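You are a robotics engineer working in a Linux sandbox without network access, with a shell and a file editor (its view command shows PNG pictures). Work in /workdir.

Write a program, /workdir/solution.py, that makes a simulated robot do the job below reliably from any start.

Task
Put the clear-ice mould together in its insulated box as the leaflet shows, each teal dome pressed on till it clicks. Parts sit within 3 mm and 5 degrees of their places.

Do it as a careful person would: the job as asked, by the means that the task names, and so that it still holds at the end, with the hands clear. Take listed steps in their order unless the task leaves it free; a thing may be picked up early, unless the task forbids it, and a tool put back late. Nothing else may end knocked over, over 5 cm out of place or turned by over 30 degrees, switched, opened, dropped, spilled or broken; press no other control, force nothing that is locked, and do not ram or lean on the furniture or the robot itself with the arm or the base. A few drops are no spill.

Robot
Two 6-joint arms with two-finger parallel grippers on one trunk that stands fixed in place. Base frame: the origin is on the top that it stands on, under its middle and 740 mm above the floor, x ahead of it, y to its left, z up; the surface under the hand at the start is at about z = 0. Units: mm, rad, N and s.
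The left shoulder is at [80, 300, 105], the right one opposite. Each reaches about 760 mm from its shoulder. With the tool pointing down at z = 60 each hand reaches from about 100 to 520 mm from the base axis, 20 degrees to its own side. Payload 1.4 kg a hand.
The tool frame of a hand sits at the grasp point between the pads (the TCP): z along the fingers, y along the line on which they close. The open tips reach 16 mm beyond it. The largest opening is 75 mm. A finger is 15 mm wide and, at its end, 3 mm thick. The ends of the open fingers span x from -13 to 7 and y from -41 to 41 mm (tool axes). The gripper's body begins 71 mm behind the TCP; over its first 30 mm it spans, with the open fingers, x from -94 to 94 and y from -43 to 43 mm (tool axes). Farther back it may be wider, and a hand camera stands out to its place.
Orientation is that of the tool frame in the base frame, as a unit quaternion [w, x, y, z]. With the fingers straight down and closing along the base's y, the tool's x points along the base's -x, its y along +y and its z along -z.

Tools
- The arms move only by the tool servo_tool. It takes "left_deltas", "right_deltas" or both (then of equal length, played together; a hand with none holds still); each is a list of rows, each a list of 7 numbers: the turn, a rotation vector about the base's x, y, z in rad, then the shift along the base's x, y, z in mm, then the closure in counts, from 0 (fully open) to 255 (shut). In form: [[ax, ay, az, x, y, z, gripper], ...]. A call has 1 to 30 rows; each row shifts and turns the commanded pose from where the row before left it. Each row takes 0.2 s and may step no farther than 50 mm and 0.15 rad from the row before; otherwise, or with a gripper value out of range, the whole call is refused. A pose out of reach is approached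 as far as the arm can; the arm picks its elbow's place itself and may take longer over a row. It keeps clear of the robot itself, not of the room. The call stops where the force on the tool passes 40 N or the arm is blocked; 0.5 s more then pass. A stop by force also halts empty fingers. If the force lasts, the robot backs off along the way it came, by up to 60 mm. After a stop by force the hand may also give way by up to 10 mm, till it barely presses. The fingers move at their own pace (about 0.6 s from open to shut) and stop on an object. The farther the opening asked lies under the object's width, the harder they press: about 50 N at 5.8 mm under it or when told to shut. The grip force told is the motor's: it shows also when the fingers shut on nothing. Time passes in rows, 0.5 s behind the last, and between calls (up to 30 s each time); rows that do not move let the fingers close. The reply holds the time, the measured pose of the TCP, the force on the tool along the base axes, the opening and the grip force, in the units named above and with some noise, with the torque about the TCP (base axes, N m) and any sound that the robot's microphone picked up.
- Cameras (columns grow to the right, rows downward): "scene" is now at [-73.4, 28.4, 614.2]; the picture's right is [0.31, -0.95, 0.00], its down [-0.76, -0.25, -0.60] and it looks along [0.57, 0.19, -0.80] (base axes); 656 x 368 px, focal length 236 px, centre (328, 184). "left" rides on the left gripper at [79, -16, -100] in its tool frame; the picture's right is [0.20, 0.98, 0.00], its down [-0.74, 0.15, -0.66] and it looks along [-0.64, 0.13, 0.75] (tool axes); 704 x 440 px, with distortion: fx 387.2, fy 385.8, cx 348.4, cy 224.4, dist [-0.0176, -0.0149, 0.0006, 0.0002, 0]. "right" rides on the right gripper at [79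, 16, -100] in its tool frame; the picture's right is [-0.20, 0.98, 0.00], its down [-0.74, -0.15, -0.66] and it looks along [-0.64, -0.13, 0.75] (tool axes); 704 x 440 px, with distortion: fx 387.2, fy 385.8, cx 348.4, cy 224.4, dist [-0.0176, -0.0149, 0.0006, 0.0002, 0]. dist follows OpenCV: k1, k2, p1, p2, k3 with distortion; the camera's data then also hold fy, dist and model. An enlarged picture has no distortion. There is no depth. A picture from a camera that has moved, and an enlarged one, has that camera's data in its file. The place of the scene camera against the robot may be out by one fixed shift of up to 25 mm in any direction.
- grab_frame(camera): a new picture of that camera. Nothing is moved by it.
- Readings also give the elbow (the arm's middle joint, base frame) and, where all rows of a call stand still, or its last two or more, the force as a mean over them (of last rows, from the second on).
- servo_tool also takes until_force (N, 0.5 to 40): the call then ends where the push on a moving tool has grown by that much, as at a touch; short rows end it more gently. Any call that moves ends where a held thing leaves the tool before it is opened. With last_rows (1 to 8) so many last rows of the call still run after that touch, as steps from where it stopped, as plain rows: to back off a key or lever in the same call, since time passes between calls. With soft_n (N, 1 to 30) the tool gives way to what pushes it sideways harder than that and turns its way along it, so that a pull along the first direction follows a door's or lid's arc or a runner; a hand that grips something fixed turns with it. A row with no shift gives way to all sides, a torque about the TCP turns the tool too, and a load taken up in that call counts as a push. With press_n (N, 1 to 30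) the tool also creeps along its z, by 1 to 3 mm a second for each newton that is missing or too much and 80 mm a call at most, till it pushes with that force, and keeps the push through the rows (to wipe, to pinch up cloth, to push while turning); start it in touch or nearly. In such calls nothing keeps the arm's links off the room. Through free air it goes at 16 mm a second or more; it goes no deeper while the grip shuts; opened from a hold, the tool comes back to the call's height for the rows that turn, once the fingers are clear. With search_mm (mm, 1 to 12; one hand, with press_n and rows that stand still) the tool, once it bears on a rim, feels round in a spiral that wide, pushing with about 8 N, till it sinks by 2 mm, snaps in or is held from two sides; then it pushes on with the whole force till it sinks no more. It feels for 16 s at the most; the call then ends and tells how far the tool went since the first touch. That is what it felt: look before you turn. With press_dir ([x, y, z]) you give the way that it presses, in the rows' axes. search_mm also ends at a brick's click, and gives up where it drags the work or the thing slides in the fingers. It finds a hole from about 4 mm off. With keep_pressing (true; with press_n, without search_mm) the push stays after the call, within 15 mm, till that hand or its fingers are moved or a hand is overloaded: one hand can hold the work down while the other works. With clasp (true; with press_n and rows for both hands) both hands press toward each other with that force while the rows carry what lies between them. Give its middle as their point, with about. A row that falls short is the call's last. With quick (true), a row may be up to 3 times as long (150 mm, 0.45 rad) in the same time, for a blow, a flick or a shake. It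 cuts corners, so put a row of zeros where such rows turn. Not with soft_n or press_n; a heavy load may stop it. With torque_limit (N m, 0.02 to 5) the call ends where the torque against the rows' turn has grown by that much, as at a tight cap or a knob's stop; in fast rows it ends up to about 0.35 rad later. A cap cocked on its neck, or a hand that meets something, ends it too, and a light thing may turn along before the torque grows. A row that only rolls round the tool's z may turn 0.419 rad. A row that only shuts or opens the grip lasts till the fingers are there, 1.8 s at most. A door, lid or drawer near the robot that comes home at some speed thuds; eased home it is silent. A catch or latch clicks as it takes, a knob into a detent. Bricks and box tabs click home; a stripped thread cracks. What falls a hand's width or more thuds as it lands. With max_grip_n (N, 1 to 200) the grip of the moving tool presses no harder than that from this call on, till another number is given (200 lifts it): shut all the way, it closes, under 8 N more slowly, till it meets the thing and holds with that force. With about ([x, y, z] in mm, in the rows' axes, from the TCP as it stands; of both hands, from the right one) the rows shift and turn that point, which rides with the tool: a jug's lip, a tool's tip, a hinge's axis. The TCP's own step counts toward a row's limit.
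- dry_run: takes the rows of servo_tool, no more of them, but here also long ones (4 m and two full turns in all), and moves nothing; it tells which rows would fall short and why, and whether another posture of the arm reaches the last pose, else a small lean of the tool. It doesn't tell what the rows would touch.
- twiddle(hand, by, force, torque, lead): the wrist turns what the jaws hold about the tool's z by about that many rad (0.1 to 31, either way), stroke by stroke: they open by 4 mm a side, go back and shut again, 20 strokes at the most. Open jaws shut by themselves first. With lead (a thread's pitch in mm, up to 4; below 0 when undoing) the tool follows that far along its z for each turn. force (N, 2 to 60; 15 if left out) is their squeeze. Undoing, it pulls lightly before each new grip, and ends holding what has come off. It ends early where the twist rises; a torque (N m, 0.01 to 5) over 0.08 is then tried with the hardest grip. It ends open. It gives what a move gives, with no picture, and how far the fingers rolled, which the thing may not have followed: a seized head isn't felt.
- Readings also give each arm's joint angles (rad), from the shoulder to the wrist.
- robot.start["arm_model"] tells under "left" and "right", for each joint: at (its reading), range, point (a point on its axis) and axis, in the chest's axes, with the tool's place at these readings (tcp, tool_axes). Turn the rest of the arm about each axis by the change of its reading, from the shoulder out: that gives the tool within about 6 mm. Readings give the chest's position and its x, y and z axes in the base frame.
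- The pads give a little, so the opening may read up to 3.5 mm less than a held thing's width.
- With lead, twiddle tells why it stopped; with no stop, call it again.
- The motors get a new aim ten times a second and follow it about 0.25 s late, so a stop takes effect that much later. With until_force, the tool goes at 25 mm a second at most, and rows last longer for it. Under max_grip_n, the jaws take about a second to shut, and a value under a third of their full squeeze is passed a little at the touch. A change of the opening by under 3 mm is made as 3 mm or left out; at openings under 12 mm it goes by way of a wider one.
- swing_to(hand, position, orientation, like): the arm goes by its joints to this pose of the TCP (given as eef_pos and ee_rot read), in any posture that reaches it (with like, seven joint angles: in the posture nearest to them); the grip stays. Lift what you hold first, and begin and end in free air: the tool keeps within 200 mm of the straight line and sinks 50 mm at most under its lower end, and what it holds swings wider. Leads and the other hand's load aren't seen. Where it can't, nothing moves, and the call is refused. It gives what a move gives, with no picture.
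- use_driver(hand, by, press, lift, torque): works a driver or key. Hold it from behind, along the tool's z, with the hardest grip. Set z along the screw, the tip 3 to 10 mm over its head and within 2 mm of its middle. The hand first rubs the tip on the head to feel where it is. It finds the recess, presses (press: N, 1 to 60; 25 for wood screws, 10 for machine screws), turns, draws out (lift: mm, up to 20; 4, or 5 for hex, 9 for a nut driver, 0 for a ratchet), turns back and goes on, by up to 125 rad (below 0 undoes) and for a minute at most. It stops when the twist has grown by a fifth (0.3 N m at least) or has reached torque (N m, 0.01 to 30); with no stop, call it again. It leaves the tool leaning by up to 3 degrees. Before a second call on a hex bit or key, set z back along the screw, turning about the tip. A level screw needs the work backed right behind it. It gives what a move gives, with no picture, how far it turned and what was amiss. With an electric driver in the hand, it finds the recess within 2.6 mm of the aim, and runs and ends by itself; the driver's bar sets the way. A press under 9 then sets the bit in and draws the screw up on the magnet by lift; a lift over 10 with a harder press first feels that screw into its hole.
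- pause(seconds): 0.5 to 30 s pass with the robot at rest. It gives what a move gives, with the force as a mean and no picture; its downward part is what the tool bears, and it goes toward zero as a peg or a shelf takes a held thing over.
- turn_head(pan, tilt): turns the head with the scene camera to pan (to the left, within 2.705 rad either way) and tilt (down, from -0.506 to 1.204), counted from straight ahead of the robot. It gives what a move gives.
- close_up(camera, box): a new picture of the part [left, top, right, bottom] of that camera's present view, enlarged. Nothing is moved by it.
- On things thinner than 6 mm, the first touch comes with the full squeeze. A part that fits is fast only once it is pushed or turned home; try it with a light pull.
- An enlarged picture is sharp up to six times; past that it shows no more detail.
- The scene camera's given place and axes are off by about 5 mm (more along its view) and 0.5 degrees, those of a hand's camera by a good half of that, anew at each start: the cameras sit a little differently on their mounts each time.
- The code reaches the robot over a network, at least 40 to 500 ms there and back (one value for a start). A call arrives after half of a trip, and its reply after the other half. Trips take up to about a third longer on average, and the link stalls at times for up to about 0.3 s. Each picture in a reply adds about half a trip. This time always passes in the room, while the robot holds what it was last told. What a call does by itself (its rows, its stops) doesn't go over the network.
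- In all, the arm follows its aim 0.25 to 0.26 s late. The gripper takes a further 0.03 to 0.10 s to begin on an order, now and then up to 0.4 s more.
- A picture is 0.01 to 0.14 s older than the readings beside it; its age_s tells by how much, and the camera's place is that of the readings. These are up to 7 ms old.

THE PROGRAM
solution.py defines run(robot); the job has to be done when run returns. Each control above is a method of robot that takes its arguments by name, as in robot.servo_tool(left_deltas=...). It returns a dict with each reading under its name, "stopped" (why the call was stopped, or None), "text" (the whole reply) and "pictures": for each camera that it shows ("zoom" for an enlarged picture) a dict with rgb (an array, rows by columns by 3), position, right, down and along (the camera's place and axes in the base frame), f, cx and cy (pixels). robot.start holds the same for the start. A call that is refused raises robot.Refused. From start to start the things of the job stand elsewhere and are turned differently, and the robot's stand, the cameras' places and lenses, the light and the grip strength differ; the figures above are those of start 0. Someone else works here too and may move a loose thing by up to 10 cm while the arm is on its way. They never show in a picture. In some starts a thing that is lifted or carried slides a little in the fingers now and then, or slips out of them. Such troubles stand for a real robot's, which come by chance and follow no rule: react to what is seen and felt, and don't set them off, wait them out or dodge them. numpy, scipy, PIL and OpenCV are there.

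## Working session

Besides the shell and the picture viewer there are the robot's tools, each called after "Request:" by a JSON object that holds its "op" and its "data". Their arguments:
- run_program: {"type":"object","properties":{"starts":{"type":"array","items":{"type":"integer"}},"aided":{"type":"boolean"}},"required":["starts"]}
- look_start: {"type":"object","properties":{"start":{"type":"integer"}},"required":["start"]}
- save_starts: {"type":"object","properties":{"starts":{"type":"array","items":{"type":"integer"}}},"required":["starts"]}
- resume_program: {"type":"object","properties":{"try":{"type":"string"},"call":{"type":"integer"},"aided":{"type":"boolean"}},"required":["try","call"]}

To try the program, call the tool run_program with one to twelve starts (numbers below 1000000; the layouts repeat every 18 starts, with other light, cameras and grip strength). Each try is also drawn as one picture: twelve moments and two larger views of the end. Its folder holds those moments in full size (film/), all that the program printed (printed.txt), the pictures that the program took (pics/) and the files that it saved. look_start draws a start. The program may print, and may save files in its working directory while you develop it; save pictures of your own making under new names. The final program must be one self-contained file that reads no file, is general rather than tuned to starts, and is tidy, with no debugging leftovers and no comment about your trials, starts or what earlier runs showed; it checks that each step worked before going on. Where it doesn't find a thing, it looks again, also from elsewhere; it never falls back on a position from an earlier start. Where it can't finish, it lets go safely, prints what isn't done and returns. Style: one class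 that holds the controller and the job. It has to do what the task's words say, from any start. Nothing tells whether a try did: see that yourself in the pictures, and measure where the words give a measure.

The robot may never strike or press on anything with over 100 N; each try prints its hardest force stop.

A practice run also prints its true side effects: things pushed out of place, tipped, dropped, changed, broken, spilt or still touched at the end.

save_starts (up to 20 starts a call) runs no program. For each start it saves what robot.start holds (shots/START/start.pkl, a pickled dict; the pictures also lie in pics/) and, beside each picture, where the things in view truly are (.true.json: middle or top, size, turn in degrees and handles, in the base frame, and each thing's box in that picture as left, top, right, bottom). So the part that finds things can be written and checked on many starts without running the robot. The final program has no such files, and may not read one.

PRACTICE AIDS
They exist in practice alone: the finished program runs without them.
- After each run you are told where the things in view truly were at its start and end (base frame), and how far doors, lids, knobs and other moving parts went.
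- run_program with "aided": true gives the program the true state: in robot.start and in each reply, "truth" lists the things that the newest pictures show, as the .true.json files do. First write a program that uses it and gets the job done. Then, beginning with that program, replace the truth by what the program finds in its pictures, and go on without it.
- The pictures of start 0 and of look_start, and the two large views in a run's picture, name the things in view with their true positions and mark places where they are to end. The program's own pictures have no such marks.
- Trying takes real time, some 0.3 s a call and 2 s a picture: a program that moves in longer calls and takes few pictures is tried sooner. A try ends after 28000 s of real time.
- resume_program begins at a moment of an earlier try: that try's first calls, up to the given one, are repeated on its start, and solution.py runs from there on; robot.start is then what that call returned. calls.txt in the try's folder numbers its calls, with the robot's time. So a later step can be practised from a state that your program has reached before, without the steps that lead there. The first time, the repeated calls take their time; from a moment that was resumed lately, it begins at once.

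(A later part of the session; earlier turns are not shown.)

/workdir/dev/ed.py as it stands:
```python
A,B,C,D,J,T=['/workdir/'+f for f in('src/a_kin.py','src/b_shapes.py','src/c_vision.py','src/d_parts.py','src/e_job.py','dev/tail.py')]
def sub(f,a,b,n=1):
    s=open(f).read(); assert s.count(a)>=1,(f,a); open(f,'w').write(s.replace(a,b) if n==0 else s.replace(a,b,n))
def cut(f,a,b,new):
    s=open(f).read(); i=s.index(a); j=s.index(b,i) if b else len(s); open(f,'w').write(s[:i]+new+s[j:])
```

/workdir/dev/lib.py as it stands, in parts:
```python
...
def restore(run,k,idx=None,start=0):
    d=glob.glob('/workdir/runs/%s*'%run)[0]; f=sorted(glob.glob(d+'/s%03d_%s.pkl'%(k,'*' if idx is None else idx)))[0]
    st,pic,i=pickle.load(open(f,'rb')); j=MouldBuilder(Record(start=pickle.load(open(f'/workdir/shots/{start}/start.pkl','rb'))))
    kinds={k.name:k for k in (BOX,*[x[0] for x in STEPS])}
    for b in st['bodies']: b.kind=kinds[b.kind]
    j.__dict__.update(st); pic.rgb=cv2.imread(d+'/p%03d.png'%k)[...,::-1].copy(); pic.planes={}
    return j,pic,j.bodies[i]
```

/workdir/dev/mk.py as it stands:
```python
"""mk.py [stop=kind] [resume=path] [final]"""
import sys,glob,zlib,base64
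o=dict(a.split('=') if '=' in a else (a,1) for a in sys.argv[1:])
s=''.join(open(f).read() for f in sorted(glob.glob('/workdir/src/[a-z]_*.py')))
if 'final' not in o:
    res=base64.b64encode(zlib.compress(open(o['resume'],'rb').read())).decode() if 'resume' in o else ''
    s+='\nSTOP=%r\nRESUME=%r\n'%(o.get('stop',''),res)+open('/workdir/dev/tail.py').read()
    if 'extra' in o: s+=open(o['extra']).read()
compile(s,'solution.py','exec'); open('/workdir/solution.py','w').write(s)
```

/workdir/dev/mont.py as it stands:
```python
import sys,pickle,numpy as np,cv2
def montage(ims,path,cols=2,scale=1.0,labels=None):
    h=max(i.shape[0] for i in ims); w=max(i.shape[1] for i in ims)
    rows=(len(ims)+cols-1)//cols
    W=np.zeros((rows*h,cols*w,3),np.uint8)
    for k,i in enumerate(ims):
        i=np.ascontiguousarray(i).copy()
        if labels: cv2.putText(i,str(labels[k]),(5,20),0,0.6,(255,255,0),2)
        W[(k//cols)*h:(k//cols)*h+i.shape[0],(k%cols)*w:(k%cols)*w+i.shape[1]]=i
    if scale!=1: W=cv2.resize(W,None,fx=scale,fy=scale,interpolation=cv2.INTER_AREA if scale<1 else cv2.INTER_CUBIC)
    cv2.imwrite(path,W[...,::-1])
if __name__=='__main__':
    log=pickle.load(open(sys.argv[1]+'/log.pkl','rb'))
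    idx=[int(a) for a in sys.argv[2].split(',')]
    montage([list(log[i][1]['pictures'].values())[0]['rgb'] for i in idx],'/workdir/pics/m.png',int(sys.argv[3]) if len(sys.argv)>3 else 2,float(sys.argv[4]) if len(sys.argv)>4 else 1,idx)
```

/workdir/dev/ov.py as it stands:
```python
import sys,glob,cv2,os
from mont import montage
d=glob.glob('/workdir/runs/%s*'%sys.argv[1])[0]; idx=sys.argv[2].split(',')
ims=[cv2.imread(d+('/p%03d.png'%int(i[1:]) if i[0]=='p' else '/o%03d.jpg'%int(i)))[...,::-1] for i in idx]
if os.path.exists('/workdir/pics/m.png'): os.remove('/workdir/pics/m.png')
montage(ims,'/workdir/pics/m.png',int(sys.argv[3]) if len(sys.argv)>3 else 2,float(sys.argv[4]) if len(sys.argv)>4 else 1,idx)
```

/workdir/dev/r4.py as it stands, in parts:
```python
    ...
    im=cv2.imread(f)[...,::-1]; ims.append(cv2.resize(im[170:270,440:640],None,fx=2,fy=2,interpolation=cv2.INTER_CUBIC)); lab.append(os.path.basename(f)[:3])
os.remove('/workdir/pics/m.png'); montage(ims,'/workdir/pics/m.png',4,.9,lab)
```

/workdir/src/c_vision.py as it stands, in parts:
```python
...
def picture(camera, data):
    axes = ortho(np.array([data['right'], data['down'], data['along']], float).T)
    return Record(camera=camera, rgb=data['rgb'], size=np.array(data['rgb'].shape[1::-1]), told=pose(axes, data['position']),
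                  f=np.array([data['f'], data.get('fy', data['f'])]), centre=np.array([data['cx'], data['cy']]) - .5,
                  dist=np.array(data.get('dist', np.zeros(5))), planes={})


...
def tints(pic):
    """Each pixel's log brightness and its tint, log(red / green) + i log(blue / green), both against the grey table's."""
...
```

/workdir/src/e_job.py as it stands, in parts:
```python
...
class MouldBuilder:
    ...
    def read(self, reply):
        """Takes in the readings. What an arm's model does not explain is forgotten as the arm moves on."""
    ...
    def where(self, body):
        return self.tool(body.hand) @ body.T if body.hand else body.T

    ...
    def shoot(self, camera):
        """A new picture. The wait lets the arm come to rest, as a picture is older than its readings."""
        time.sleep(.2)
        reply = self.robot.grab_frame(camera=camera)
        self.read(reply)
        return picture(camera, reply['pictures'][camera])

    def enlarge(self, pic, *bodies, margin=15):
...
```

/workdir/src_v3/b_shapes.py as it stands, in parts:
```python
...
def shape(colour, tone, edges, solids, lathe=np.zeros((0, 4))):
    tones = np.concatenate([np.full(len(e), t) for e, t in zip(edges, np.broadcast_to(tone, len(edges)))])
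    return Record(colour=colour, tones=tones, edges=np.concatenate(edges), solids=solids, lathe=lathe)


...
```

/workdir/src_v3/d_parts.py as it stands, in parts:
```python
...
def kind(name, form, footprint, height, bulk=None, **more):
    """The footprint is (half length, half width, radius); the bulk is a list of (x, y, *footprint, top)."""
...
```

Request:
{"op": "run_program", "data": {"starts": [2,9,3,5,8,10,14,16]}}

```text
start 2: the program ran to its end; ended at 10 s after 5 calls; force stops 0; side effects: none; picture: runs/016_start2/film.png
truly, at the start (base frame, mm): long baffle middle [414.0, 367.0, 34.0], turned -174.0 degrees; short baffle middle [356.0, 288.0, 34.0], turned -174.0 degrees; long baffle middle [418.0, 331.0, 34.0], turned -174.0 degrees; short baffle middle [487.0, 302.0, 34.0], turned -174.0 degrees; mould deck middle [318.0, 126.0, 13.0], turned -90.0 degrees; lower ball mould middle [108.0, -130.0, 16.0], turned 3.0 degrees; overflow vent middle [218.0, 193.0, 13.0], turned 131.0 degrees; lower ball mould middle [429.0, -110.0, 16.0], turned 69.0 degrees; overflow vent middle [404.0, -185.0, 13.0], turned -97.0 degrees; lower ball mould middle [544.0, -129.0, 16.0], turned -176.0 degrees; overflow vent middle [201.0, -291.0, 13.0], turned -173.0 degrees; upper ball mould middle [326.0, -168.0, 18.0], turned -105.0 degrees; upper ball mould middle [317.0, -67.0, 18.0], turned 70.0 degrees; upper ball mould middle [621.0, -233.0, 18.0], turned -109.0 degrees; baffle holder middle [418.0, 331.0, 10.0], turned -84.0 degrees; button plate middle [440.0, -315.0, 17.0], turned 0.0 degrees
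truly, at the end (base frame, mm): long baffle middle [414.0, 367.0, 34.0], turned -174.0 degrees; short baffle middle [356.0, 288.0, 34.0], turned -174.0 degrees; long baffle middle [418.0, 331.0, 34.0], turned -174.0 degrees; short baffle middle [487.0, 302.0, 34.0], turned -174.0 degrees; mould deck middle [318.0, 126.0, 13.0], turned -90.0 degrees; lower ball mould middle [108.0, -130.0, 16.0], turned 3.0 degrees; overflow vent middle [218.0, 193.0, 13.0], turned 131.0 degrees; lower ball mould middle [429.0, -110.0, 16.0], turned 69.0 degrees; overflow vent middle [404.0, -185.0, 13.0], turned -97.0 degrees; lower ball mould middle [544.0, -129.0, 16.0], turned -176.0 degrees; overflow vent middle [201.0, -291.0, 13.0], turned -173.0 degrees; upper ball mould middle [326.0, -168.0, 18.0], turned -105.0 degrees; upper ball mould middle [317.0, -67.0, 18.0], turned 70.0 degrees; upper ball mould middle [621.0, -233.0, 18.0], turned -109.0 degrees; valve spring middle [266.0, -487.0, 16.0], turned 90.0 degrees; valve spring middle [266.0, -531.0, 16.0], turned 90.0 degrees
, line 803, in read
    q = (np.array(reply[hand + '_joint angles'])[[0, 1, 3, 4, 5, 6]] - JOINT_ZERO) * JOINT_SIGN[hand]
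                  ~~~~~^^^^^^^^^^^^^^^^^^^^^^^^
KeyError: 'left_joint angles'

calls 5 robot s 9.2 real s 8

start 9: the program ran to its end; ended at 10 s after 5 calls; force stops 0; side effects: none; picture: runs/016_start9/film.png
truly, at the start (base frame, mm): long baffle middle [362.0, 442.0, 34.0], turned -160.0 degrees; short baffle middle [325.0, 351.0, 34.0], turned -160.0 degrees; long baffle middle [374.0, 408.0, 34.0], turned -160.0 degrees; short baffle middle [449.0, 397.0, 34.0], turned -160.0 degrees; mould deck middle [250.0, 150.0, 13.0], turned -90.0 degrees; lower ball mould middle [288.0, -33.0, 16.0], turned 84.0 degrees; overflow vent middle [40.0, -86.0, 13.0], turned 108.0 degrees; lower ball mould middle [417.0, -46.0, 16.0], turned -173.0 degrees; overflow vent middle [142.0, -224.0, 13.0], turned 57.0 degrees; lower ball mould middle [355.0, -140.0, 16.0], turned 159.0 degrees; overflow vent middle [238.0, -148.0, 13.0], turned 5.0 degrees; upper ball mould middle [145.0, 195.0, 18.0], turned 93.0 degrees; upper ball mould middle [250.0, -238.0, 18.0], turned -4.0 degrees; upper ball mould middle [549.0, -153.0, 18.0], turned 114.0 degrees; button plate middle [390.0, -265.0, 17.0], turned 0.0 degrees; plate rest middle [390.0, -265.0, 7.0], turned 0.0 degrees
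truly, at the end (base frame, mm): long baffle middle [362.0, 442.0, 34.0], turned -160.0 degrees; short baffle middle [325.0, 351.0, 34.0], turned -160.0 degrees; long baffle middle [374.0, 408.0, 34.0], turned -160.0 degrees; short baffle middle [449.0, 397.0, 34.0], turned -160.0 degrees; mould deck middle [250.0, 150.0, 13.0], turned -90.0 degrees; lower ball mould middle [288.0, -33.0, 16.0], turned 84.0 degrees; overflow vent middle [40.0, -86.0, 13.0], turned 108.0 degrees; lower ball mould middle [417.0, -46.0, 16.0], turned -173.0 degrees; overflow vent middle [142.0, -224.0, 13.0], turned 57.0 degrees; lower ball mould middle [355.0, -140.0, 16.0], turned 159.0 degrees; overflow vent middle [238.0, -148.0, 13.0], turned 5.0 degrees; upper ball mould middle [145.0, 195.0, 18.0], turned 93.0 degrees; upper ball mould middle [250.0, -238.0, 18.0], turned -4.0 degrees; upper ball mould middle [549.0, -153.0, 18.0], turned 114.0 degrees; valve spring middle [216.0, -481.0, 16.0], turned 90.0 degrees; valve spring middle [216.0, -437.0, 16.0], turned 90.0 degrees
, line 803, in read
    q = (np.array(reply[hand + '_joint angles'])[[0, 1, 3, 4, 5, 6]] - JOINT_ZERO) * JOINT_SIGN[hand]
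                  ~~~~~^^^^^^^^^^^^^^^^^^^^^^^^
KeyError: 'left_joint angles'

calls 5 robot s 9.0 real s 9

start 3: the program ran to its end; ended at 11 s after 5 calls; force stops 0; side effects: none; picture: runs/016_start3/film.png
truly, at the start (base frame, mm): long baffle middle [397.0, 434.0, 34.0], turned -170.0 degrees; short baffle middle [345.0, 352.0, 34.0], turned -170.0 degrees; long baffle middle [404.0, 399.0, 34.0], turned -170.0 degrees; short baffle middle [475.0, 375.0, 34.0], turned -170.0 degrees; mould deck middle [307.0, 134.0, 13.0], turned -96.0 degrees; lower ball mould middle [319.0, -168.0, 16.0], turned -12.0 degrees; overflow vent middle [136.0, -90.0, 13.0], turned 10.0 degrees; lower ball mould middle [311.0, -74.0, 16.0], turned -1.0 degrees; overflow vent middle [205.0, 174.0, 13.0], turned 28.0 degrees; lower ball mould middle [526.0, -38.0, 16.0], turned 90.0 degrees; overflow vent middle [598.0, -163.0, 13.0], turned -30.0 degrees; upper ball mould middle [166.0, -11.0, 18.0], turned -77.0 degrees; upper ball mould middle [424.0, -181.0, 18.0], turned 95.0 degrees; upper ball mould middle [415.0, -61.0, 18.0], turned -160.0 degrees; button plate middle [440.0, -265.0, 17.0], turned 0.0 degrees; plate rest middle [440.0, -265.0, 7.0], turned 0.0 degrees
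truly, at the end (base frame, mm): long baffle middle [397.0, 434.0, 34.0], turned -170.0 degrees; short baffle middle [345.0, 352.0, 34.0], turned -170.0 degrees; long baffle middle [404.0, 399.0, 34.0], turned -170.0 degrees; short baffle middle [475.0, 375.0, 34.0], turned -170.0 degrees; mould deck middle [307.0, 134.0, 13.0], turned -96.0 degrees; lower ball mould middle [319.0, -168.0, 16.0], turned -12.0 degrees; overflow vent middle [136.0, -90.0, 13.0], turned 10.0 degrees; lower ball mould middle [311.0, -74.0, 16.0], turned -1.0 degrees; overflow vent middle [205.0, 174.0, 13.0], turned 28.0 degrees; lower ball mould middle [526.0, -38.0, 16.0], turned 90.0 degrees; overflow vent middle [598.0, -163.0, 13.0], turned -30.0 degrees; upper ball mould middle [166.0, -11.0, 18.0], turned -77.0 degrees; upper ball mould middle [424.0, -181.0, 18.0], turned 95.0 degrees; upper ball mould middle [415.0, -61.0, 18.0], turned -160.0 degrees; valve spring middle [266.0, -525.0, 16.0], turned 90.0 degrees; valve spring middle [266.0, -437.0, 16.0], turned 90.0 degrees
, line 803, in read
    q = (np.array(reply[hand + '_joint angles'])[[0, 1, 3, 4, 5, 6]] - JOINT_ZERO) * JOINT_SIGN[hand]
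                  ~~~~~^^^^^^^^^^^^^^^^^^^^^^^^
KeyError: 'left_joint angles'

calls 5 robot s 9.8 real s 9

start 5: the program ran to its end; ended at 10 s after 5 calls; force stops 0; side effects: none; picture: runs/016_start5/film.png
truly, at the start (base frame, mm): long baffle middle [398.0, 292.0, 34.0], turned 177.0 degrees; short baffle middle [328.0, 224.0, 34.0], turned 177.0 degrees; long baffle middle [396.0, 256.0, 34.0], turned 177.0 degrees; short baffle middle [460.0, 216.0, 34.0], turned 177.0 degrees; mould deck middle [199.0, -6.0, 13.0], turned 95.0 degrees; lower ball mould middle [50.0, -137.0, 16.0], turned 120.0 degrees; overflow vent middle [187.0, -203.0, 13.0], turned -20.0 degrees; lower ball mould middle [387.0, -202.0, 16.0], turned -44.0 degrees; overflow vent middle [297.0, -106.0, 13.0], turned -101.0 degrees; lower ball mould middle [516.0, -218.0, 16.0], turned 57.0 degrees; overflow vent middle [307.0, -193.0, 13.0], turned -5.0 degrees; upper ball mould middle [325.0, -318.0, 18.0], turned 64.0 degrees; upper ball mould middle [429.0, -316.0, 18.0], turned 97.0 degrees; upper ball mould middle [575.0, -329.0, 18.0], turned -50.0 degrees; baffle holder middle [396.0, 256.0, 10.0], turned -93.0 degrees; button plate middle [440.0, -415.0, 17.0], turned 0.0 degrees
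truly, at the end (base frame, mm): long baffle middle [398.0, 292.0, 34.0], turned 177.0 degrees; short baffle middle [328.0, 224.0, 34.0], turned 177.0 degrees; long baffle middle [396.0, 256.0, 34.0], turned 177.0 degrees; short baffle middle [460.0, 216.0, 34.0], turned 177.0 degrees; mould deck middle [199.0, -6.0, 13.0], turned 95.0 degrees; lower ball mould middle [50.0, -137.0, 16.0], turned 120.0 degrees; overflow vent middle [187.0, -203.0, 13.0], turned -20.0 degrees; lower ball mould middle [387.0, -202.0, 16.0], turned -44.0 degrees; overflow vent middle [297.0, -106.0, 13.0], turned -101.0 degrees; lower ball mould middle [516.0, -218.0, 16.0], turned 57.0 degrees; overflow vent middle [307.0, -193.0, 13.0], turned -5.0 degrees; upper ball mould middle [325.0, -318.0, 18.0], turned 64.0 degrees; upper ball mould middle [429.0, -316.0, 18.0], turned 97.0 degrees; upper ball mould middle [575.0, -329.0, 18.0], turned -50.0 degrees; bowl seal middle [260.0, 485.0, 4.0], turned 90.0 degrees; valve spring middle [266.0, -499.0, 16.0], turned 90.0 degrees
, line 803, in read
    q = (np.array(reply[hand + '_joint angles'])[[0, 1, 3, 4, 5, 6]] - JOINT_ZERO) * JOINT_SIGN[hand]
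                  ~~~~~^^^^^^^^^^^^^^^^^^^^^^^^
KeyError: 'left_joint angles'

calls 5 robot s 9.6 real s 9

start 8: the program ran to its end; ended at 11 s after 5 calls; force stops 0; side effects: none; picture: runs/016_start8/film.png
truly, at the start (base frame, mm): long baffle middle [364.0, 366.0, 34.0], turned 179.0 degrees; short baffle middle [297.0, 295.0, 34.0], turned 179.0 degrees; long baffle middle [364.0, 330.0, 34.0], turned 179.0 degrees; short baffle middle [429.0, 292.0, 34.0], turned 179.0 degrees; mould deck middle [261.0, 68.0, 13.0], turned -180.0 degrees; lower ball mould middle [136.0, -41.0, 16.0], turned 93.0 degrees; overflow vent middle [96.0, -141.0, 13.0], turned 147.0 degrees; lower ball mould middle [416.0, -124.0, 16.0], turned 83.0 degrees; overflow vent middle [321.0, 176.0, 13.0], turned 109.0 degrees; lower ball mould middle [524.0, -126.0, 16.0], turned 84.0 degrees; overflow vent middle [298.0, -275.0, 13.0], turned 32.0 degrees; upper ball mould middle [316.0, -156.0, 18.0], turned -60.0 degrees; upper ball mould middle [443.0, -205.0, 18.0], turned 86.0 degrees; upper ball mould middle [623.0, -153.0, 18.0], turned -142.0 degrees; baffle holder middle [364.0, 330.0, 10.0], turned -91.0 degrees; button plate middle [440.0, -315.0, 17.0], turned 0.0 degrees
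truly, at the end (base frame, mm): long baffle middle [364.0, 366.0, 34.0], turned 179.0 degrees; short baffle middle [297.0, 295.0, 34.0], turned 179.0 degrees; long baffle middle [364.0, 330.0, 34.0], turned 179.0 degrees; short baffle middle [429.0, 292.0, 34.0], turned 179.0 degrees; mould deck middle [261.0, 68.0, 13.0], turned -180.0 degrees; lower ball mould middle [136.0, -41.0, 16.0], turned 93.0 degrees; overflow vent middle [96.0, -141.0, 13.0], turned 147.0 degrees; lower ball mould middle [416.0, -124.0, 16.0], turned 83.0 degrees; overflow vent middle [321.0, 176.0, 13.0], turned 109.0 degrees; lower ball mould middle [524.0, -126.0, 16.0], turned 84.0 degrees; overflow vent middle [298.0, -275.0, 13.0], turned 32.0 degrees; upper ball mould middle [316.0, -156.0, 18.0], turned -60.0 degrees; upper ball mould middle [443.0, -205.0, 18.0], turned 86.0 degrees; upper ball mould middle [623.0, -153.0, 18.0], turned -142.0 degrees; valve spring middle [266.0, -443.0, 16.0], turned 90.0 degrees; valve spring middle [266.0, -399.0, 16.0], turned 90.0 degrees
, line 803, in read
    q = (np.array(reply[hand + '_joint angles'])[[0, 1, 3, 4, 5, 6]] - JOINT_ZERO) * JOINT_SIGN[hand]
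                  ~~~~~^^^^^^^^^^^^^^^^^^^^^^^^
KeyError: 'left_joint angles'

calls 5 robot s 9.8 real s 11

start 10: the program ran to its end; ended at 9 s after 5 calls; force stops 0; side effects: none; picture: runs/016_start10/film.png
truly, at the start (base frame, mm): long baffle middle [388.0, 387.0, 34.0], turned -167.0 degrees; short baffle middle [340.0, 302.0, 34.0], turned -167.0 degrees; long baffle middle [396.0, 352.0, 34.0], turned -167.0 degrees; short baffle middle [469.0, 331.0, 34.0], turned -167.0 degrees; mould deck middle [196.0, 88.0, 13.0], turned -126.0 degrees; lower ball mould middle [345.0, -129.0, 16.0], turned 108.0 degrees; overflow vent middle [178.0, -157.0, 13.0], turned -57.0 degrees; lower ball mould middle [447.0, -148.0, 16.0], turned 4.0 degrees; overflow vent middle [195.0, -91.0, 13.0], turned 180.0 degrees; lower ball mould middle [532.0, -139.0, 16.0], turned 95.0 degrees; overflow vent middle [543.0, -218.0, 13.0], turned -101.0 degrees; upper ball mould middle [315.0, -218.0, 18.0], turned 165.0 degrees; upper ball mould middle [114.0, -129.0, 18.0], turned -5.0 degrees; upper ball mould middle [636.0, -206.0, 18.0], turned -76.0 degrees; button plate middle [440.0, -315.0, 17.0], turned 0.0 degrees; baffle holder middle [396.0, 352.0, 10.0], turned -77.0 degrees
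truly, at the end (base frame, mm): long baffle middle [388.0, 387.0, 34.0], turned -167.0 degrees; short baffle middle [340.0, 302.0, 34.0], turned -167.0 degrees; long baffle middle [396.0, 352.0, 34.0], turned -167.0 degrees; short baffle middle [469.0, 331.0, 34.0], turned -167.0 degrees; mould deck middle [196.0, 88.0, 13.0], turned -126.0 degrees; lower ball mould middle [345.0, -129.0, 16.0], turned 108.0 degrees; overflow vent middle [178.0, -157.0, 13.0], turned -57.0 degrees; lower ball mould middle [447.0, -148.0, 16.0], turned 4.0 degrees; overflow vent middle [195.0, -91.0, 13.0], turned 180.0 degrees; lower ball mould middle [532.0, -139.0, 16.0], turned 95.0 degrees; overflow vent middle [543.0, -218.0, 13.0], turned -101.0 degrees; upper ball mould middle [315.0, -218.0, 18.0], turned 165.0 degrees; upper ball mould middle [114.0, -129.0, 18.0], turned -5.0 degrees; upper ball mould middle [636.0, -206.0, 18.0], turned -76.0 degrees; valve spring middle [266.0, -487.0, 16.0], turned 90.0 degrees; valve spring middle [266.0, -443.0, 16.0], turned 90.0 degrees
, line 803, in read
    q = (np.array(reply[hand + '_joint angles'])[[0, 1, 3, 4, 5, 6]] - JOINT_ZERO) * JOINT_SIGN[hand]
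                  ~~~~~^^^^^^^^^^^^^^^^^^^^^^^^
KeyError: 'left_joint angles'

calls 5 robot s 8.9 real s 10

start 14: the program ran to its end; ended at 10 s after 5 calls; force stops 0; side effects: none; picture: runs/016_start14/film.png
truly, at the start (base frame, mm): long baffle middle [388.0, 356.0, 34.0], turned -169.0 degrees; short baffle middle [337.0, 273.0, 34.0], turned -169.0 degrees; long baffle middle [395.0, 321.0, 34.0], turned -169.0 degrees; short baffle middle [467.0, 298.0, 34.0], turned -169.0 degrees; mould deck middle [218.0, 105.0, 13.0], turned 35.0 degrees; lower ball mould middle [313.0, -127.0, 16.0], turned 68.0 degrees; overflow vent middle [235.0, -34.0, 13.0], turned -122.0 degrees; lower ball mould middle [423.0, -168.0, 16.0], turned -176.0 degrees; overflow vent middle [177.0, -46.0, 13.0], turned -25.0 degrees; lower ball mould middle [502.0, -171.0, 16.0], turned 86.0 degrees; overflow vent middle [478.0, -249.0, 13.0], turned -90.0 degrees; upper ball mould middle [320.0, -232.0, 18.0], turned 79.0 degrees; upper ball mould middle [297.0, -326.0, 18.0], turned -61.0 degrees; upper ball mould middle [580.0, -273.0, 18.0], turned 5.0 degrees; baffle holder middle [395.0, 321.0, 10.0], turned -79.0 degrees; button plate middle [440.0, -365.0, 17.0], turned 0.0 degrees
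truly, at the end (base frame, mm): long baffle middle [388.0, 356.0, 34.0], turned -169.0 degrees; short baffle middle [337.0, 273.0, 34.0], turned -169.0 degrees; long baffle middle [395.0, 321.0, 34.0], turned -169.0 degrees; short baffle middle [467.0, 298.0, 34.0], turned -169.0 degrees; mould deck middle [218.0, 105.0, 13.0], turned 35.0 degrees; lower ball mould middle [313.0, -127.0, 16.0], turned 68.0 degrees; overflow vent middle [235.0, -34.0, 13.0], turned -122.0 degrees; lower ball mould middle [423.0, -168.0, 16.0], turned -176.0 degrees; overflow vent middle [177.0, -46.0, 13.0], turned -25.0 degrees; lower ball mould middle [502.0, -171.0, 16.0], turned 86.0 degrees; overflow vent middle [478.0, -249.0, 13.0], turned -90.0 degrees; upper ball mould middle [320.0, -232.0, 18.0], turned 79.0 degrees; upper ball mould middle [297.0, -326.0, 18.0], turned -61.0 degrees; upper ball mould middle [580.0, -273.0, 18.0], turned 5.0 degrees; valve spring middle [266.0, -493.0, 16.0], turned 90.0 degrees; valve spring middle [266.0, -537.0, 16.0], turned 90.0 degrees
, line 803, in read
    q = (np.array(reply[hand + '_joint angles'])[[0, 1, 3, 4, 5, 6]] - JOINT_ZERO) * JOINT_SIGN[hand]
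                  ~~~~~^^^^^^^^^^^^^^^^^^^^^^^^
KeyError: 'left_joint angles'

calls 5 robot s 9.4 real s 10

start 16: the program ran to its end; ended at 10 s after 5 calls; force stops 0; side effects: none; picture: runs/016_start16/film.png
truly, at the start (base frame, mm): long baffle middle [404.0, 361.0, 34.0], turned 173.0 degrees; short baffle middle [331.0, 297.0, 34.0], turned 173.0 degrees; long baffle middle [400.0, 325.0, 34.0], turned 173.0 degrees; short baffle middle [462.0, 281.0, 34.0], turned 173.0 degrees; mould deck middle [305.0, 116.0, 13.0], turned -81.0 degrees; lower ball mould middle [316.0, -69.0, 16.0], turned 96.0 degrees; overflow vent middle [92.0, -98.0, 13.0], turned -139.0 degrees; lower ball mould middle [472.0, -94.0, 16.0], turned 104.0 degrees; overflow vent middle [299.0, -287.0, 13.0], turned -5.0 degrees; lower ball mould middle [641.0, -178.0, 16.0], turned 175.0 degrees; overflow vent middle [159.0, 50.0, 13.0], turned 30.0 degrees; upper ball mould middle [324.0, -185.0, 18.0], turned 87.0 degrees; upper ball mould middle [229.0, -281.0, 18.0], turned 65.0 degrees; upper ball mould middle [422.0, -203.0, 18.0], turned 86.0 degrees; baffle holder middle [400.0, 325.0, 10.0], turned -97.0 degrees; button plate middle [440.0, -315.0, 17.0], turned 0.0 degrees
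truly, at the end (base frame, mm): long baffle middle [404.0, 361.0, 34.0], turned 173.0 degrees; short baffle middle [331.0, 297.0, 34.0], turned 173.0 degrees; long baffle middle [400.0, 325.0, 34.0], turned 173.0 degrees; short baffle middle [462.0, 281.0, 34.0], turned 173.0 degrees; mould deck middle [305.0, 116.0, 13.0], turned -81.0 degrees; lower ball mould middle [316.0, -69.0, 16.0], turned 96.0 degrees; overflow vent middle [92.0, -98.0, 13.0], turned -139.0 degrees; lower ball mould middle [472.0, -94.0, 16.0], turned 104.0 degrees; overflow vent middle [299.0, -287.0, 13.0], turned -5.0 degrees; lower ball mould middle [641.0, -178.0, 16.0], turned 175.0 degrees; overflow vent middle [159.0, 50.0, 13.0], turned 30.0 degrees; upper ball mould middle [324.0, -185.0, 18.0], turned 87.0 degrees; upper ball mould middle [229.0, -281.0, 18.0], turned 65.0 degrees; upper ball mould middle [422.0, -203.0, 18.0], turned 86.0 degrees; valve spring middle [266.0, -531.0, 16.0], turned 90.0 degrees; valve spring middle [266.0, -575.0, 16.0], turned 90.0 degrees
, line 803, in read
    q = (np.array(reply[hand + '_joint angles'])[[0, 1, 3, 4, 5, 6]] - JOINT_ZERO) * JOINT_SIGN[hand]
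                  ~~~~~^^^^^^^^^^^^^^^^^^^^^^^^
KeyError: 'left_joint angles'

calls 5 robot s 9.3 real s 9
```

```bash
cd /workdir/dev; cat > e3.py <<'E'
from ed import *
sub(J,"""        time.sleep(.2)
        reply = self.robot.grab_frame(camera=camera)
        self.read(reply)
        return picture(camera, reply['pictures'][camera])
""","""        time.sleep(.15)
        return picture(camera, self.robot.grab_frame(camera=camera)['pictures'][camera])
""")
E
python3 e3.py; cd ..; python3 dev/mk.py "stop=long baffle"
```

```text
(no output)
```

Request:
{"op": "run_program", "data": {"starts": [9]}}

```text
start 9: the program ran to its end; ended at 49 s after 31 calls; force stops 0; side effects: none; picture: runs/017_start9/film.png
truly, at the start (base frame, mm): long baffle middle [362.0, 442.0, 34.0], turned -160.0 degrees; short baffle middle [325.0, 351.0, 34.0], turned -160.0 degrees; long baffle middle [374.0, 408.0, 34.0], turned -160.0 degrees; short baffle middle [449.0, 397.0, 34.0], turned -160.0 degrees; mould deck middle [250.0, 150.0, 13.0], turned -90.0 degrees; lower ball mould middle [288.0, -33.0, 16.0], turned 84.0 degrees; overflow vent middle [40.0, -86.0, 13.0], turned 108.0 degrees; lower ball mould middle [417.0, -46.0, 16.0], turned -173.0 degrees; overflow vent middle [142.0, -224.0, 13.0], turned 57.0 degrees; lower ball mould middle [355.0, -140.0, 16.0], turned 159.0 degrees; overflow vent middle [238.0, -148.0, 13.0], turned 5.0 degrees; upper ball mould middle [145.0, 195.0, 18.0], turned 93.0 degrees; upper ball mould middle [250.0, -238.0, 18.0], turned -4.0 degrees; upper ball mould middle [549.0, -153.0, 18.0], turned 114.0 degrees; button plate middle [390.0, -265.0, 17.0], turned 0.0 degrees; plate rest middle [390.0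, -265.0, 7.0], turned 0.0 degrees
truly, at the end (base frame, mm): long baffle middle [362.0, 442.0, 34.0], turned -160.0 degrees; short baffle middle [325.0, 351.0, 34.0], turned -160.0 degrees; long baffle middle [374.0, 408.0, 34.0], turned -160.0 degrees; short baffle middle [449.0, 397.0, 34.0], turned -160.0 degrees; mould deck middle [250.0, 150.0, 13.0], turned -90.0 degrees; lower ball mould middle [288.0, -33.0, 16.0], turned 84.0 degrees; overflow vent middle [40.0, -86.0, 13.0], turned 108.0 degrees; lower ball mould middle [417.0, -46.0, 16.0], turned -173.0 degrees; overflow vent middle [142.0, -224.0, 13.0], turned 57.0 degrees; lower ball mould middle [355.0, -140.0, 16.0], turned 159.0 degrees; overflow vent middle [238.0, -148.0, 13.0], turned 5.0 degrees; upper ball mould middle [145.0, 195.0, 18.0], turned 93.0 degrees; upper ball mould middle [250.0, -238.0, 18.0], turned -4.0 degrees; upper ball mould middle [549.0, -153.0, 18.0], turned 114.0 degrees; valve spring middle [216.0, -481.0, 16.0], turned 90.0 degrees; valve spring middle [216.0, -437.0, 16.0], turned 90.0 degrees
Stopped: dev stop.
Not in place: 2 x long baffle
Not in place: 2 x short baffle
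Not in place: 1 x deck
Not in place: 3 x cup
Not in place: 3 x dome
Not in place: 3 x vent
calls 31 robot s 42.2 real s 71
```

```bash
cd /workdir/dev; grep -v "move" ../runs/017_start9/log.txt | grep -v "vent trial" | cut -c1-120 | head -70; cat > cl.py <<'E'
from lib import *
ims=[]
for run in sys.argv[1:]:
    d='/workdir/runs/'+run
    f=np.load(sorted(glob.glob(d+'/clutter*.npy'),key=lambda s:int(s.split('clutter')[1][:-4]))[-1]).astype(float)
    h=(f<0).sum(2)*10
    im=cv2.applyColorMap(np.uint8(np.clip(h*3,0,255)),cv2.COLORMAP_TURBO)[::-1,::-1,::-1]
    im=cv2.resize(im,None,fx=4,fy=4,interpolation=cv2.INTER_NEAREST).copy()
    st=pickle.load(open(sorted(glob.glob(d+'/state_*.pkl'),key=lambda s:int(s.split('_')[-1][:-4]))[0],'rb'))
    for b in st['bodies']:
        if b.T is not None:
            u,v=int((860-b.T[1,3])*.4),int((860-b.T[0,3])*.4); cv2.putText(im,b.kind[0],(u-4,v+4),0,.45,(255,255,255),1)
    cv2.putText(im,run,(5,15),0,.5,(255,255,255),1)
    ims.append(im)
if len(ims)==1:
    o=cv2.imread(sorted(glob.glob(d+'/pics/*scene.png'))[-1])[...,::-1]; ims.append(cv2.resize(o,(ims[0].shape[1],ims[0].shape[0])))
if len(ims)%2: ims.append(ims[0]*0)
cv2.imwrite('pics/m.png',np.vstack([np.hstack(ims[i:i+2]) for i in range(0,len(ims),2)])[...,::-1])
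E
python3 cl.py 017_start9; ls ../runs/017_start9/pics | grep scene
```

```text
[0 0]   o001 left fingers held OK 0.69 77 of 111 u2 1.7 d [ 0.2 -0.   0. ] [-0.2 -1.6 -1.7] 
[0 0]   o002 right fingers held OK 0.92 104 of 113 u2 3.0 d [ 0.1 -0.1 -0. ] [-0.7 -2.4 -1.8] 
[6 9]   o003 scene box trial 0.85 hits 268 of 316 (395.2 159.0 0.0|-0.0 -0.0 90.0)
[6 9]   o003 scene box trial 0.84 hits 266 of 315 (392.3 155.3 0.0|-0.0 -0.0 90.0)
[6 9]   FOUND (392.3 155.3 0.0|-0.0 -0.0 90.0)
[8 18]   o004 right fingers held OK 0.92 104 of 113 u2 0.2 d [-0. -0. -0.] [-0.1 -0.   0. ] 
[8 18]   o004 right box  OK 0.86 230 of 268 u2 1.7 d [-0.5 -0.8 -1.1] [ -2.2 -22.9   3.6] (399.8 154.2 0.0|-0.0 -0.0 90.
[10 21]   o005 right fingers held OK 0.87 98 of 113 u2 0.0 d [-0. -0. -0.] [-0. -0. -0.] 
[10 21]   o005 right box  OK 0.88 232 of 264 u2 0.9 d [-0.  -0.1 -0.1] [ 0.3 -0.9 -0.2] (400.1 154.0 0.0|-0.0 -0.0 90.0)
[13 32]   o006 left fingers held OK 0.83 92 of 111 u2 0.1 d [ 0. -0.  0.] [-0.  -0.  -0.1] 
[13 32]   o006 left box  OK 0.88 199 of 226 u2 1.4 d [-2.3  0.4 -0.7] [ -8.3 -17.8   9.4] (403.1 152.0 -0.0|-0.0 -0.0 89
[15 37]   o007 left fingers held OK 0.93 103 of 111 u2 0.1 d [ 0. -0. -0.] [-0. -0. -0.] 
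[15 37]   o007 left box  OK 0.78 266 of 343 u2 1.0 d [0.  0.9 0. ] [-4.8  0.2  0.9] (402.3 151.8 -0.0|-0.0 -0.0 89.9)
[18 42]   o008 scene short baffle trial 0.88 hits 112 of 128 (317.5 353.1 6.0|0.0 -0.0 -159.7)
[18 42]   o008 scene short baffle trial 0.88 hits 112 of 128 (317.8 353.5 6.0|0.0 -0.0 -159.7)
[18 42]   FOUND (317.8 353.5 6.0|0.0 -0.0 -159.7)
[19 42]   o009 scene short baffle trial 0.89 hits 101 of 114 (436.5 398.3 6.0|0.0 -0.0 -159.6)
[19 42]   o009 scene short baffle trial 0.89 hits 102 of 114 (441.4 399.3 6.0|0.0 -0.0 -159.7)
[19 42]   FOUND (441.4 399.3 6.0|0.0 -0.0 -159.7)
[20 42]   o010 scene long baffle trial 0.97 hits 225 of 232 (366.7 410.3 6.0|0.0 -0.0 20.3)
[20 42]   o010 scene long baffle trial 0.97 hits 226 of 233 (366.7 410.3 6.0|0.0 -0.0 20.3)
[20 42]   FOUND (366.7 410.3 6.0|0.0 -0.0 20.3)
[21 42]   o011 scene long baffle trial 0.96 hits 225 of 234 (354.3 444.2 6.0|0.0 0.0 20.3)
[21 42]   o011 scene long baffle trial 0.96 hits 225 of 234 (354.3 444.2 6.0|0.0 0.0 20.3)
[21 42]   FOUND (354.3 444.2 6.0|0.0 0.0 20.3)
[22 42]   o012 scene deck trial 0.97 hits 460 of 475 (241.9 152.1 0.0|-0.1 -0.0 89.9)
[22 42]   o012 scene deck trial 0.97 hits 464 of 476 (241.8 152.1 0.0|-0.1 -0.0 89.9)
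[22 42]   FOUND (241.8 152.1 0.0|-0.1 -0.0 89.9)
[23 42]   o013 scene cup trial 0.85 hits 192 of 229 (347.2 -138.2 -0.1|-0.0 0.0 -0.0)
[23 42]   o013 scene cup trial 0.88 hits 193 of 228 (348.1 -138.2 -0.3|-0.0 0.1 0.0)
[23 42]   FOUND (348.1 -138.2 -0.3|-0.0 0.1 0.0)
[24 42]   o014 scene cup trial 0.87 hits 196 of 228 (410.1 -44.5 -0.2|-0.0 0.1 -0.0)
[24 42]   o014 scene cup trial 0.88 hits 196 of 229 (410.4 -44.6 -0.3|-0.0 0.1 -0.0)
[24 42]   FOUND (410.4 -44.6 -0.3|-0.0 0.1 -0.0)
[25 42]   o015 scene cup trial 0.92 hits 199 of 225 (280.6 -30.8 -0.2|0.0 0.1 0.0)
[25 42]   o015 scene cup trial 0.91 hits 197 of 225 (280.9 -30.8 -0.4|-0.0 0.1 -0.0)
[25 42]   FOUND (280.9 -30.8 -0.4|-0.0 0.1 -0.0)
[26 42]   o016 scene dome trial 0.95 hits 112 of 124 (241.9 -236.9 0.0|-0.0 -0.0 0.0)
[26 42]   o016 scene dome trial 0.95 hits 112 of 124 (242.3 -237.1 0.1|-0.1 -0.0 0.0)
[26 42]   FOUND (242.3 -237.1 0.1|-0.1 -0.0 0.0)
[27 42]   o017 scene dome trial 0.94 hits 110 of 125 (542.0 -152.7 0.0|-0.0 -0.0 0.0)
[27 42]   o017 scene dome trial 0.94 hits 110 of 125 (542.5 -152.7 0.0|-0.1 -0.0 0.0)
[27 42]   FOUND (542.5 -152.7 0.0|-0.1 -0.0 0.0)
[28 42]   o018 scene dome trial 0.91 hits 99 of 120 (136.4 198.0 -0.1|0.0 0.0 -180.0)
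[28 42]   o018 scene dome trial 0.91 hits 99 of 120 (136.5 198.0 -0.1|0.0 0.0 -180.0)
[28 42]   FOUND (136.5 198.0 -0.1|0.0 0.0 -180.0)
[29 42]   FOUND (229.5 -146.8 -0.0|-0.0 -0.0 0.0)
[30 42]   FOUND (133.7 -223.2 -0.0|-0.0 -0.0 0.0)
[31 42]   FOUND (28.9 -82.2 -0.0|-0.0 -0.0 0.0)
[31 42] SURVEY None
000_scene.json
000_scene.png
006_scene.json
006_scene.png
022_scene.json
022_scene.png
```

View /workdir/dev/pics/m.png

```text
The path /workdir/dev/pics/m.png does not exist. Please provide a valid path.
```

```bash
cd /workdir/dev; grep -n "pics" ov.py mont.py | head -3; sed -i "s#'pics/m.png'#'/workdir/pics/m.png'#" cl.py; python3 cl.py 017_start9; ls /workdir/pics/m.png
```

```text
ov.py:5:if os.path.exists('/workdir/pics/m.png'): os.remove('/workdir/pics/m.png')
ov.py:6:montage(ims,'/workdir/pics/m.png',int(sys.argv[3]) if len(sys.argv)>3 else 2,float(sys.argv[4]) if len(sys.argv)>4 else 1,idx)
mont.py:15:    montage([list(log[i][1]['pictures'].values())[0]['rgb'] for i in idx],'/workdir/pics/m.png',int(sys.argv[3]) if len(sys.argv)>3 else 2,float(sys.argv[4]) if len(sys.argv)>4 else 1,idx)
/workdir/pics/m.png
```

View /workdir/pics/m.png

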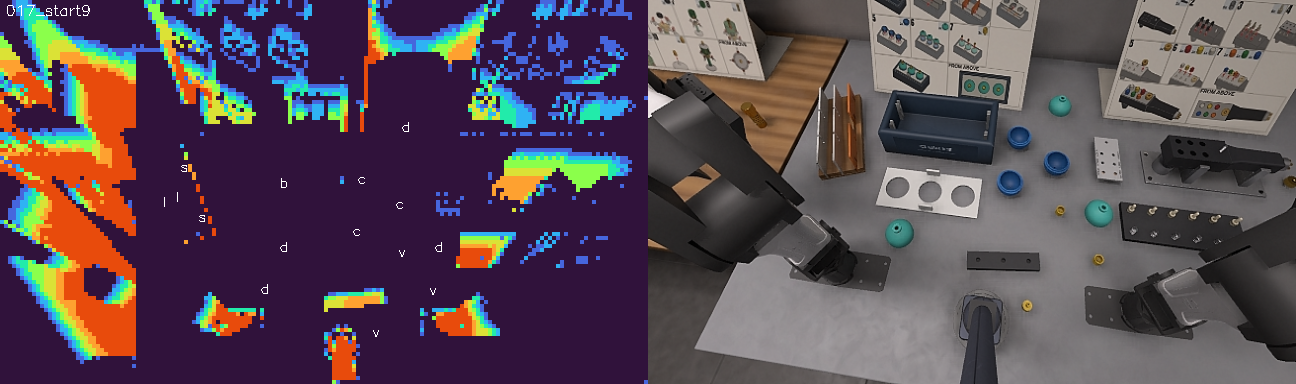

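```bash
cd /workdir/dev; cat > t3.py <<'E'
from lib import *
ims=[]
for run in ['013_start0','013_start2','013_start4','013_start12','013_start17','013_start11']:
    f=sorted(glob.glob('/workdir/runs/%s/pics/*scene.png'%run))[1]
    pic=Record(rgb=cv2.imread(f)[...,::-1]); light,chroma=tints(pic)
    grey=(np.abs(chroma)<.15)&(np.abs(light)<.45)
    k=cv2.medianBlur(np.uint8(np.clip(np.where(grey,light,0)*200+128,0,255)),71).astype(np.float32)
    d=light-(k-128)/200
    im=np.dstack([(d>.16),(np.abs(chroma)>.25),(light<-.55)])*200+pic.rgb//5
    ims+=[np.uint8(im)]
cv2.imwrite('/workdir/pics/m.png',np.vstack([np.hstack(ims[i:i+2]) for i in range(0,len(ims),2)])[...,::-1])
E
python3 t3.py
```

```text
(no output)
```

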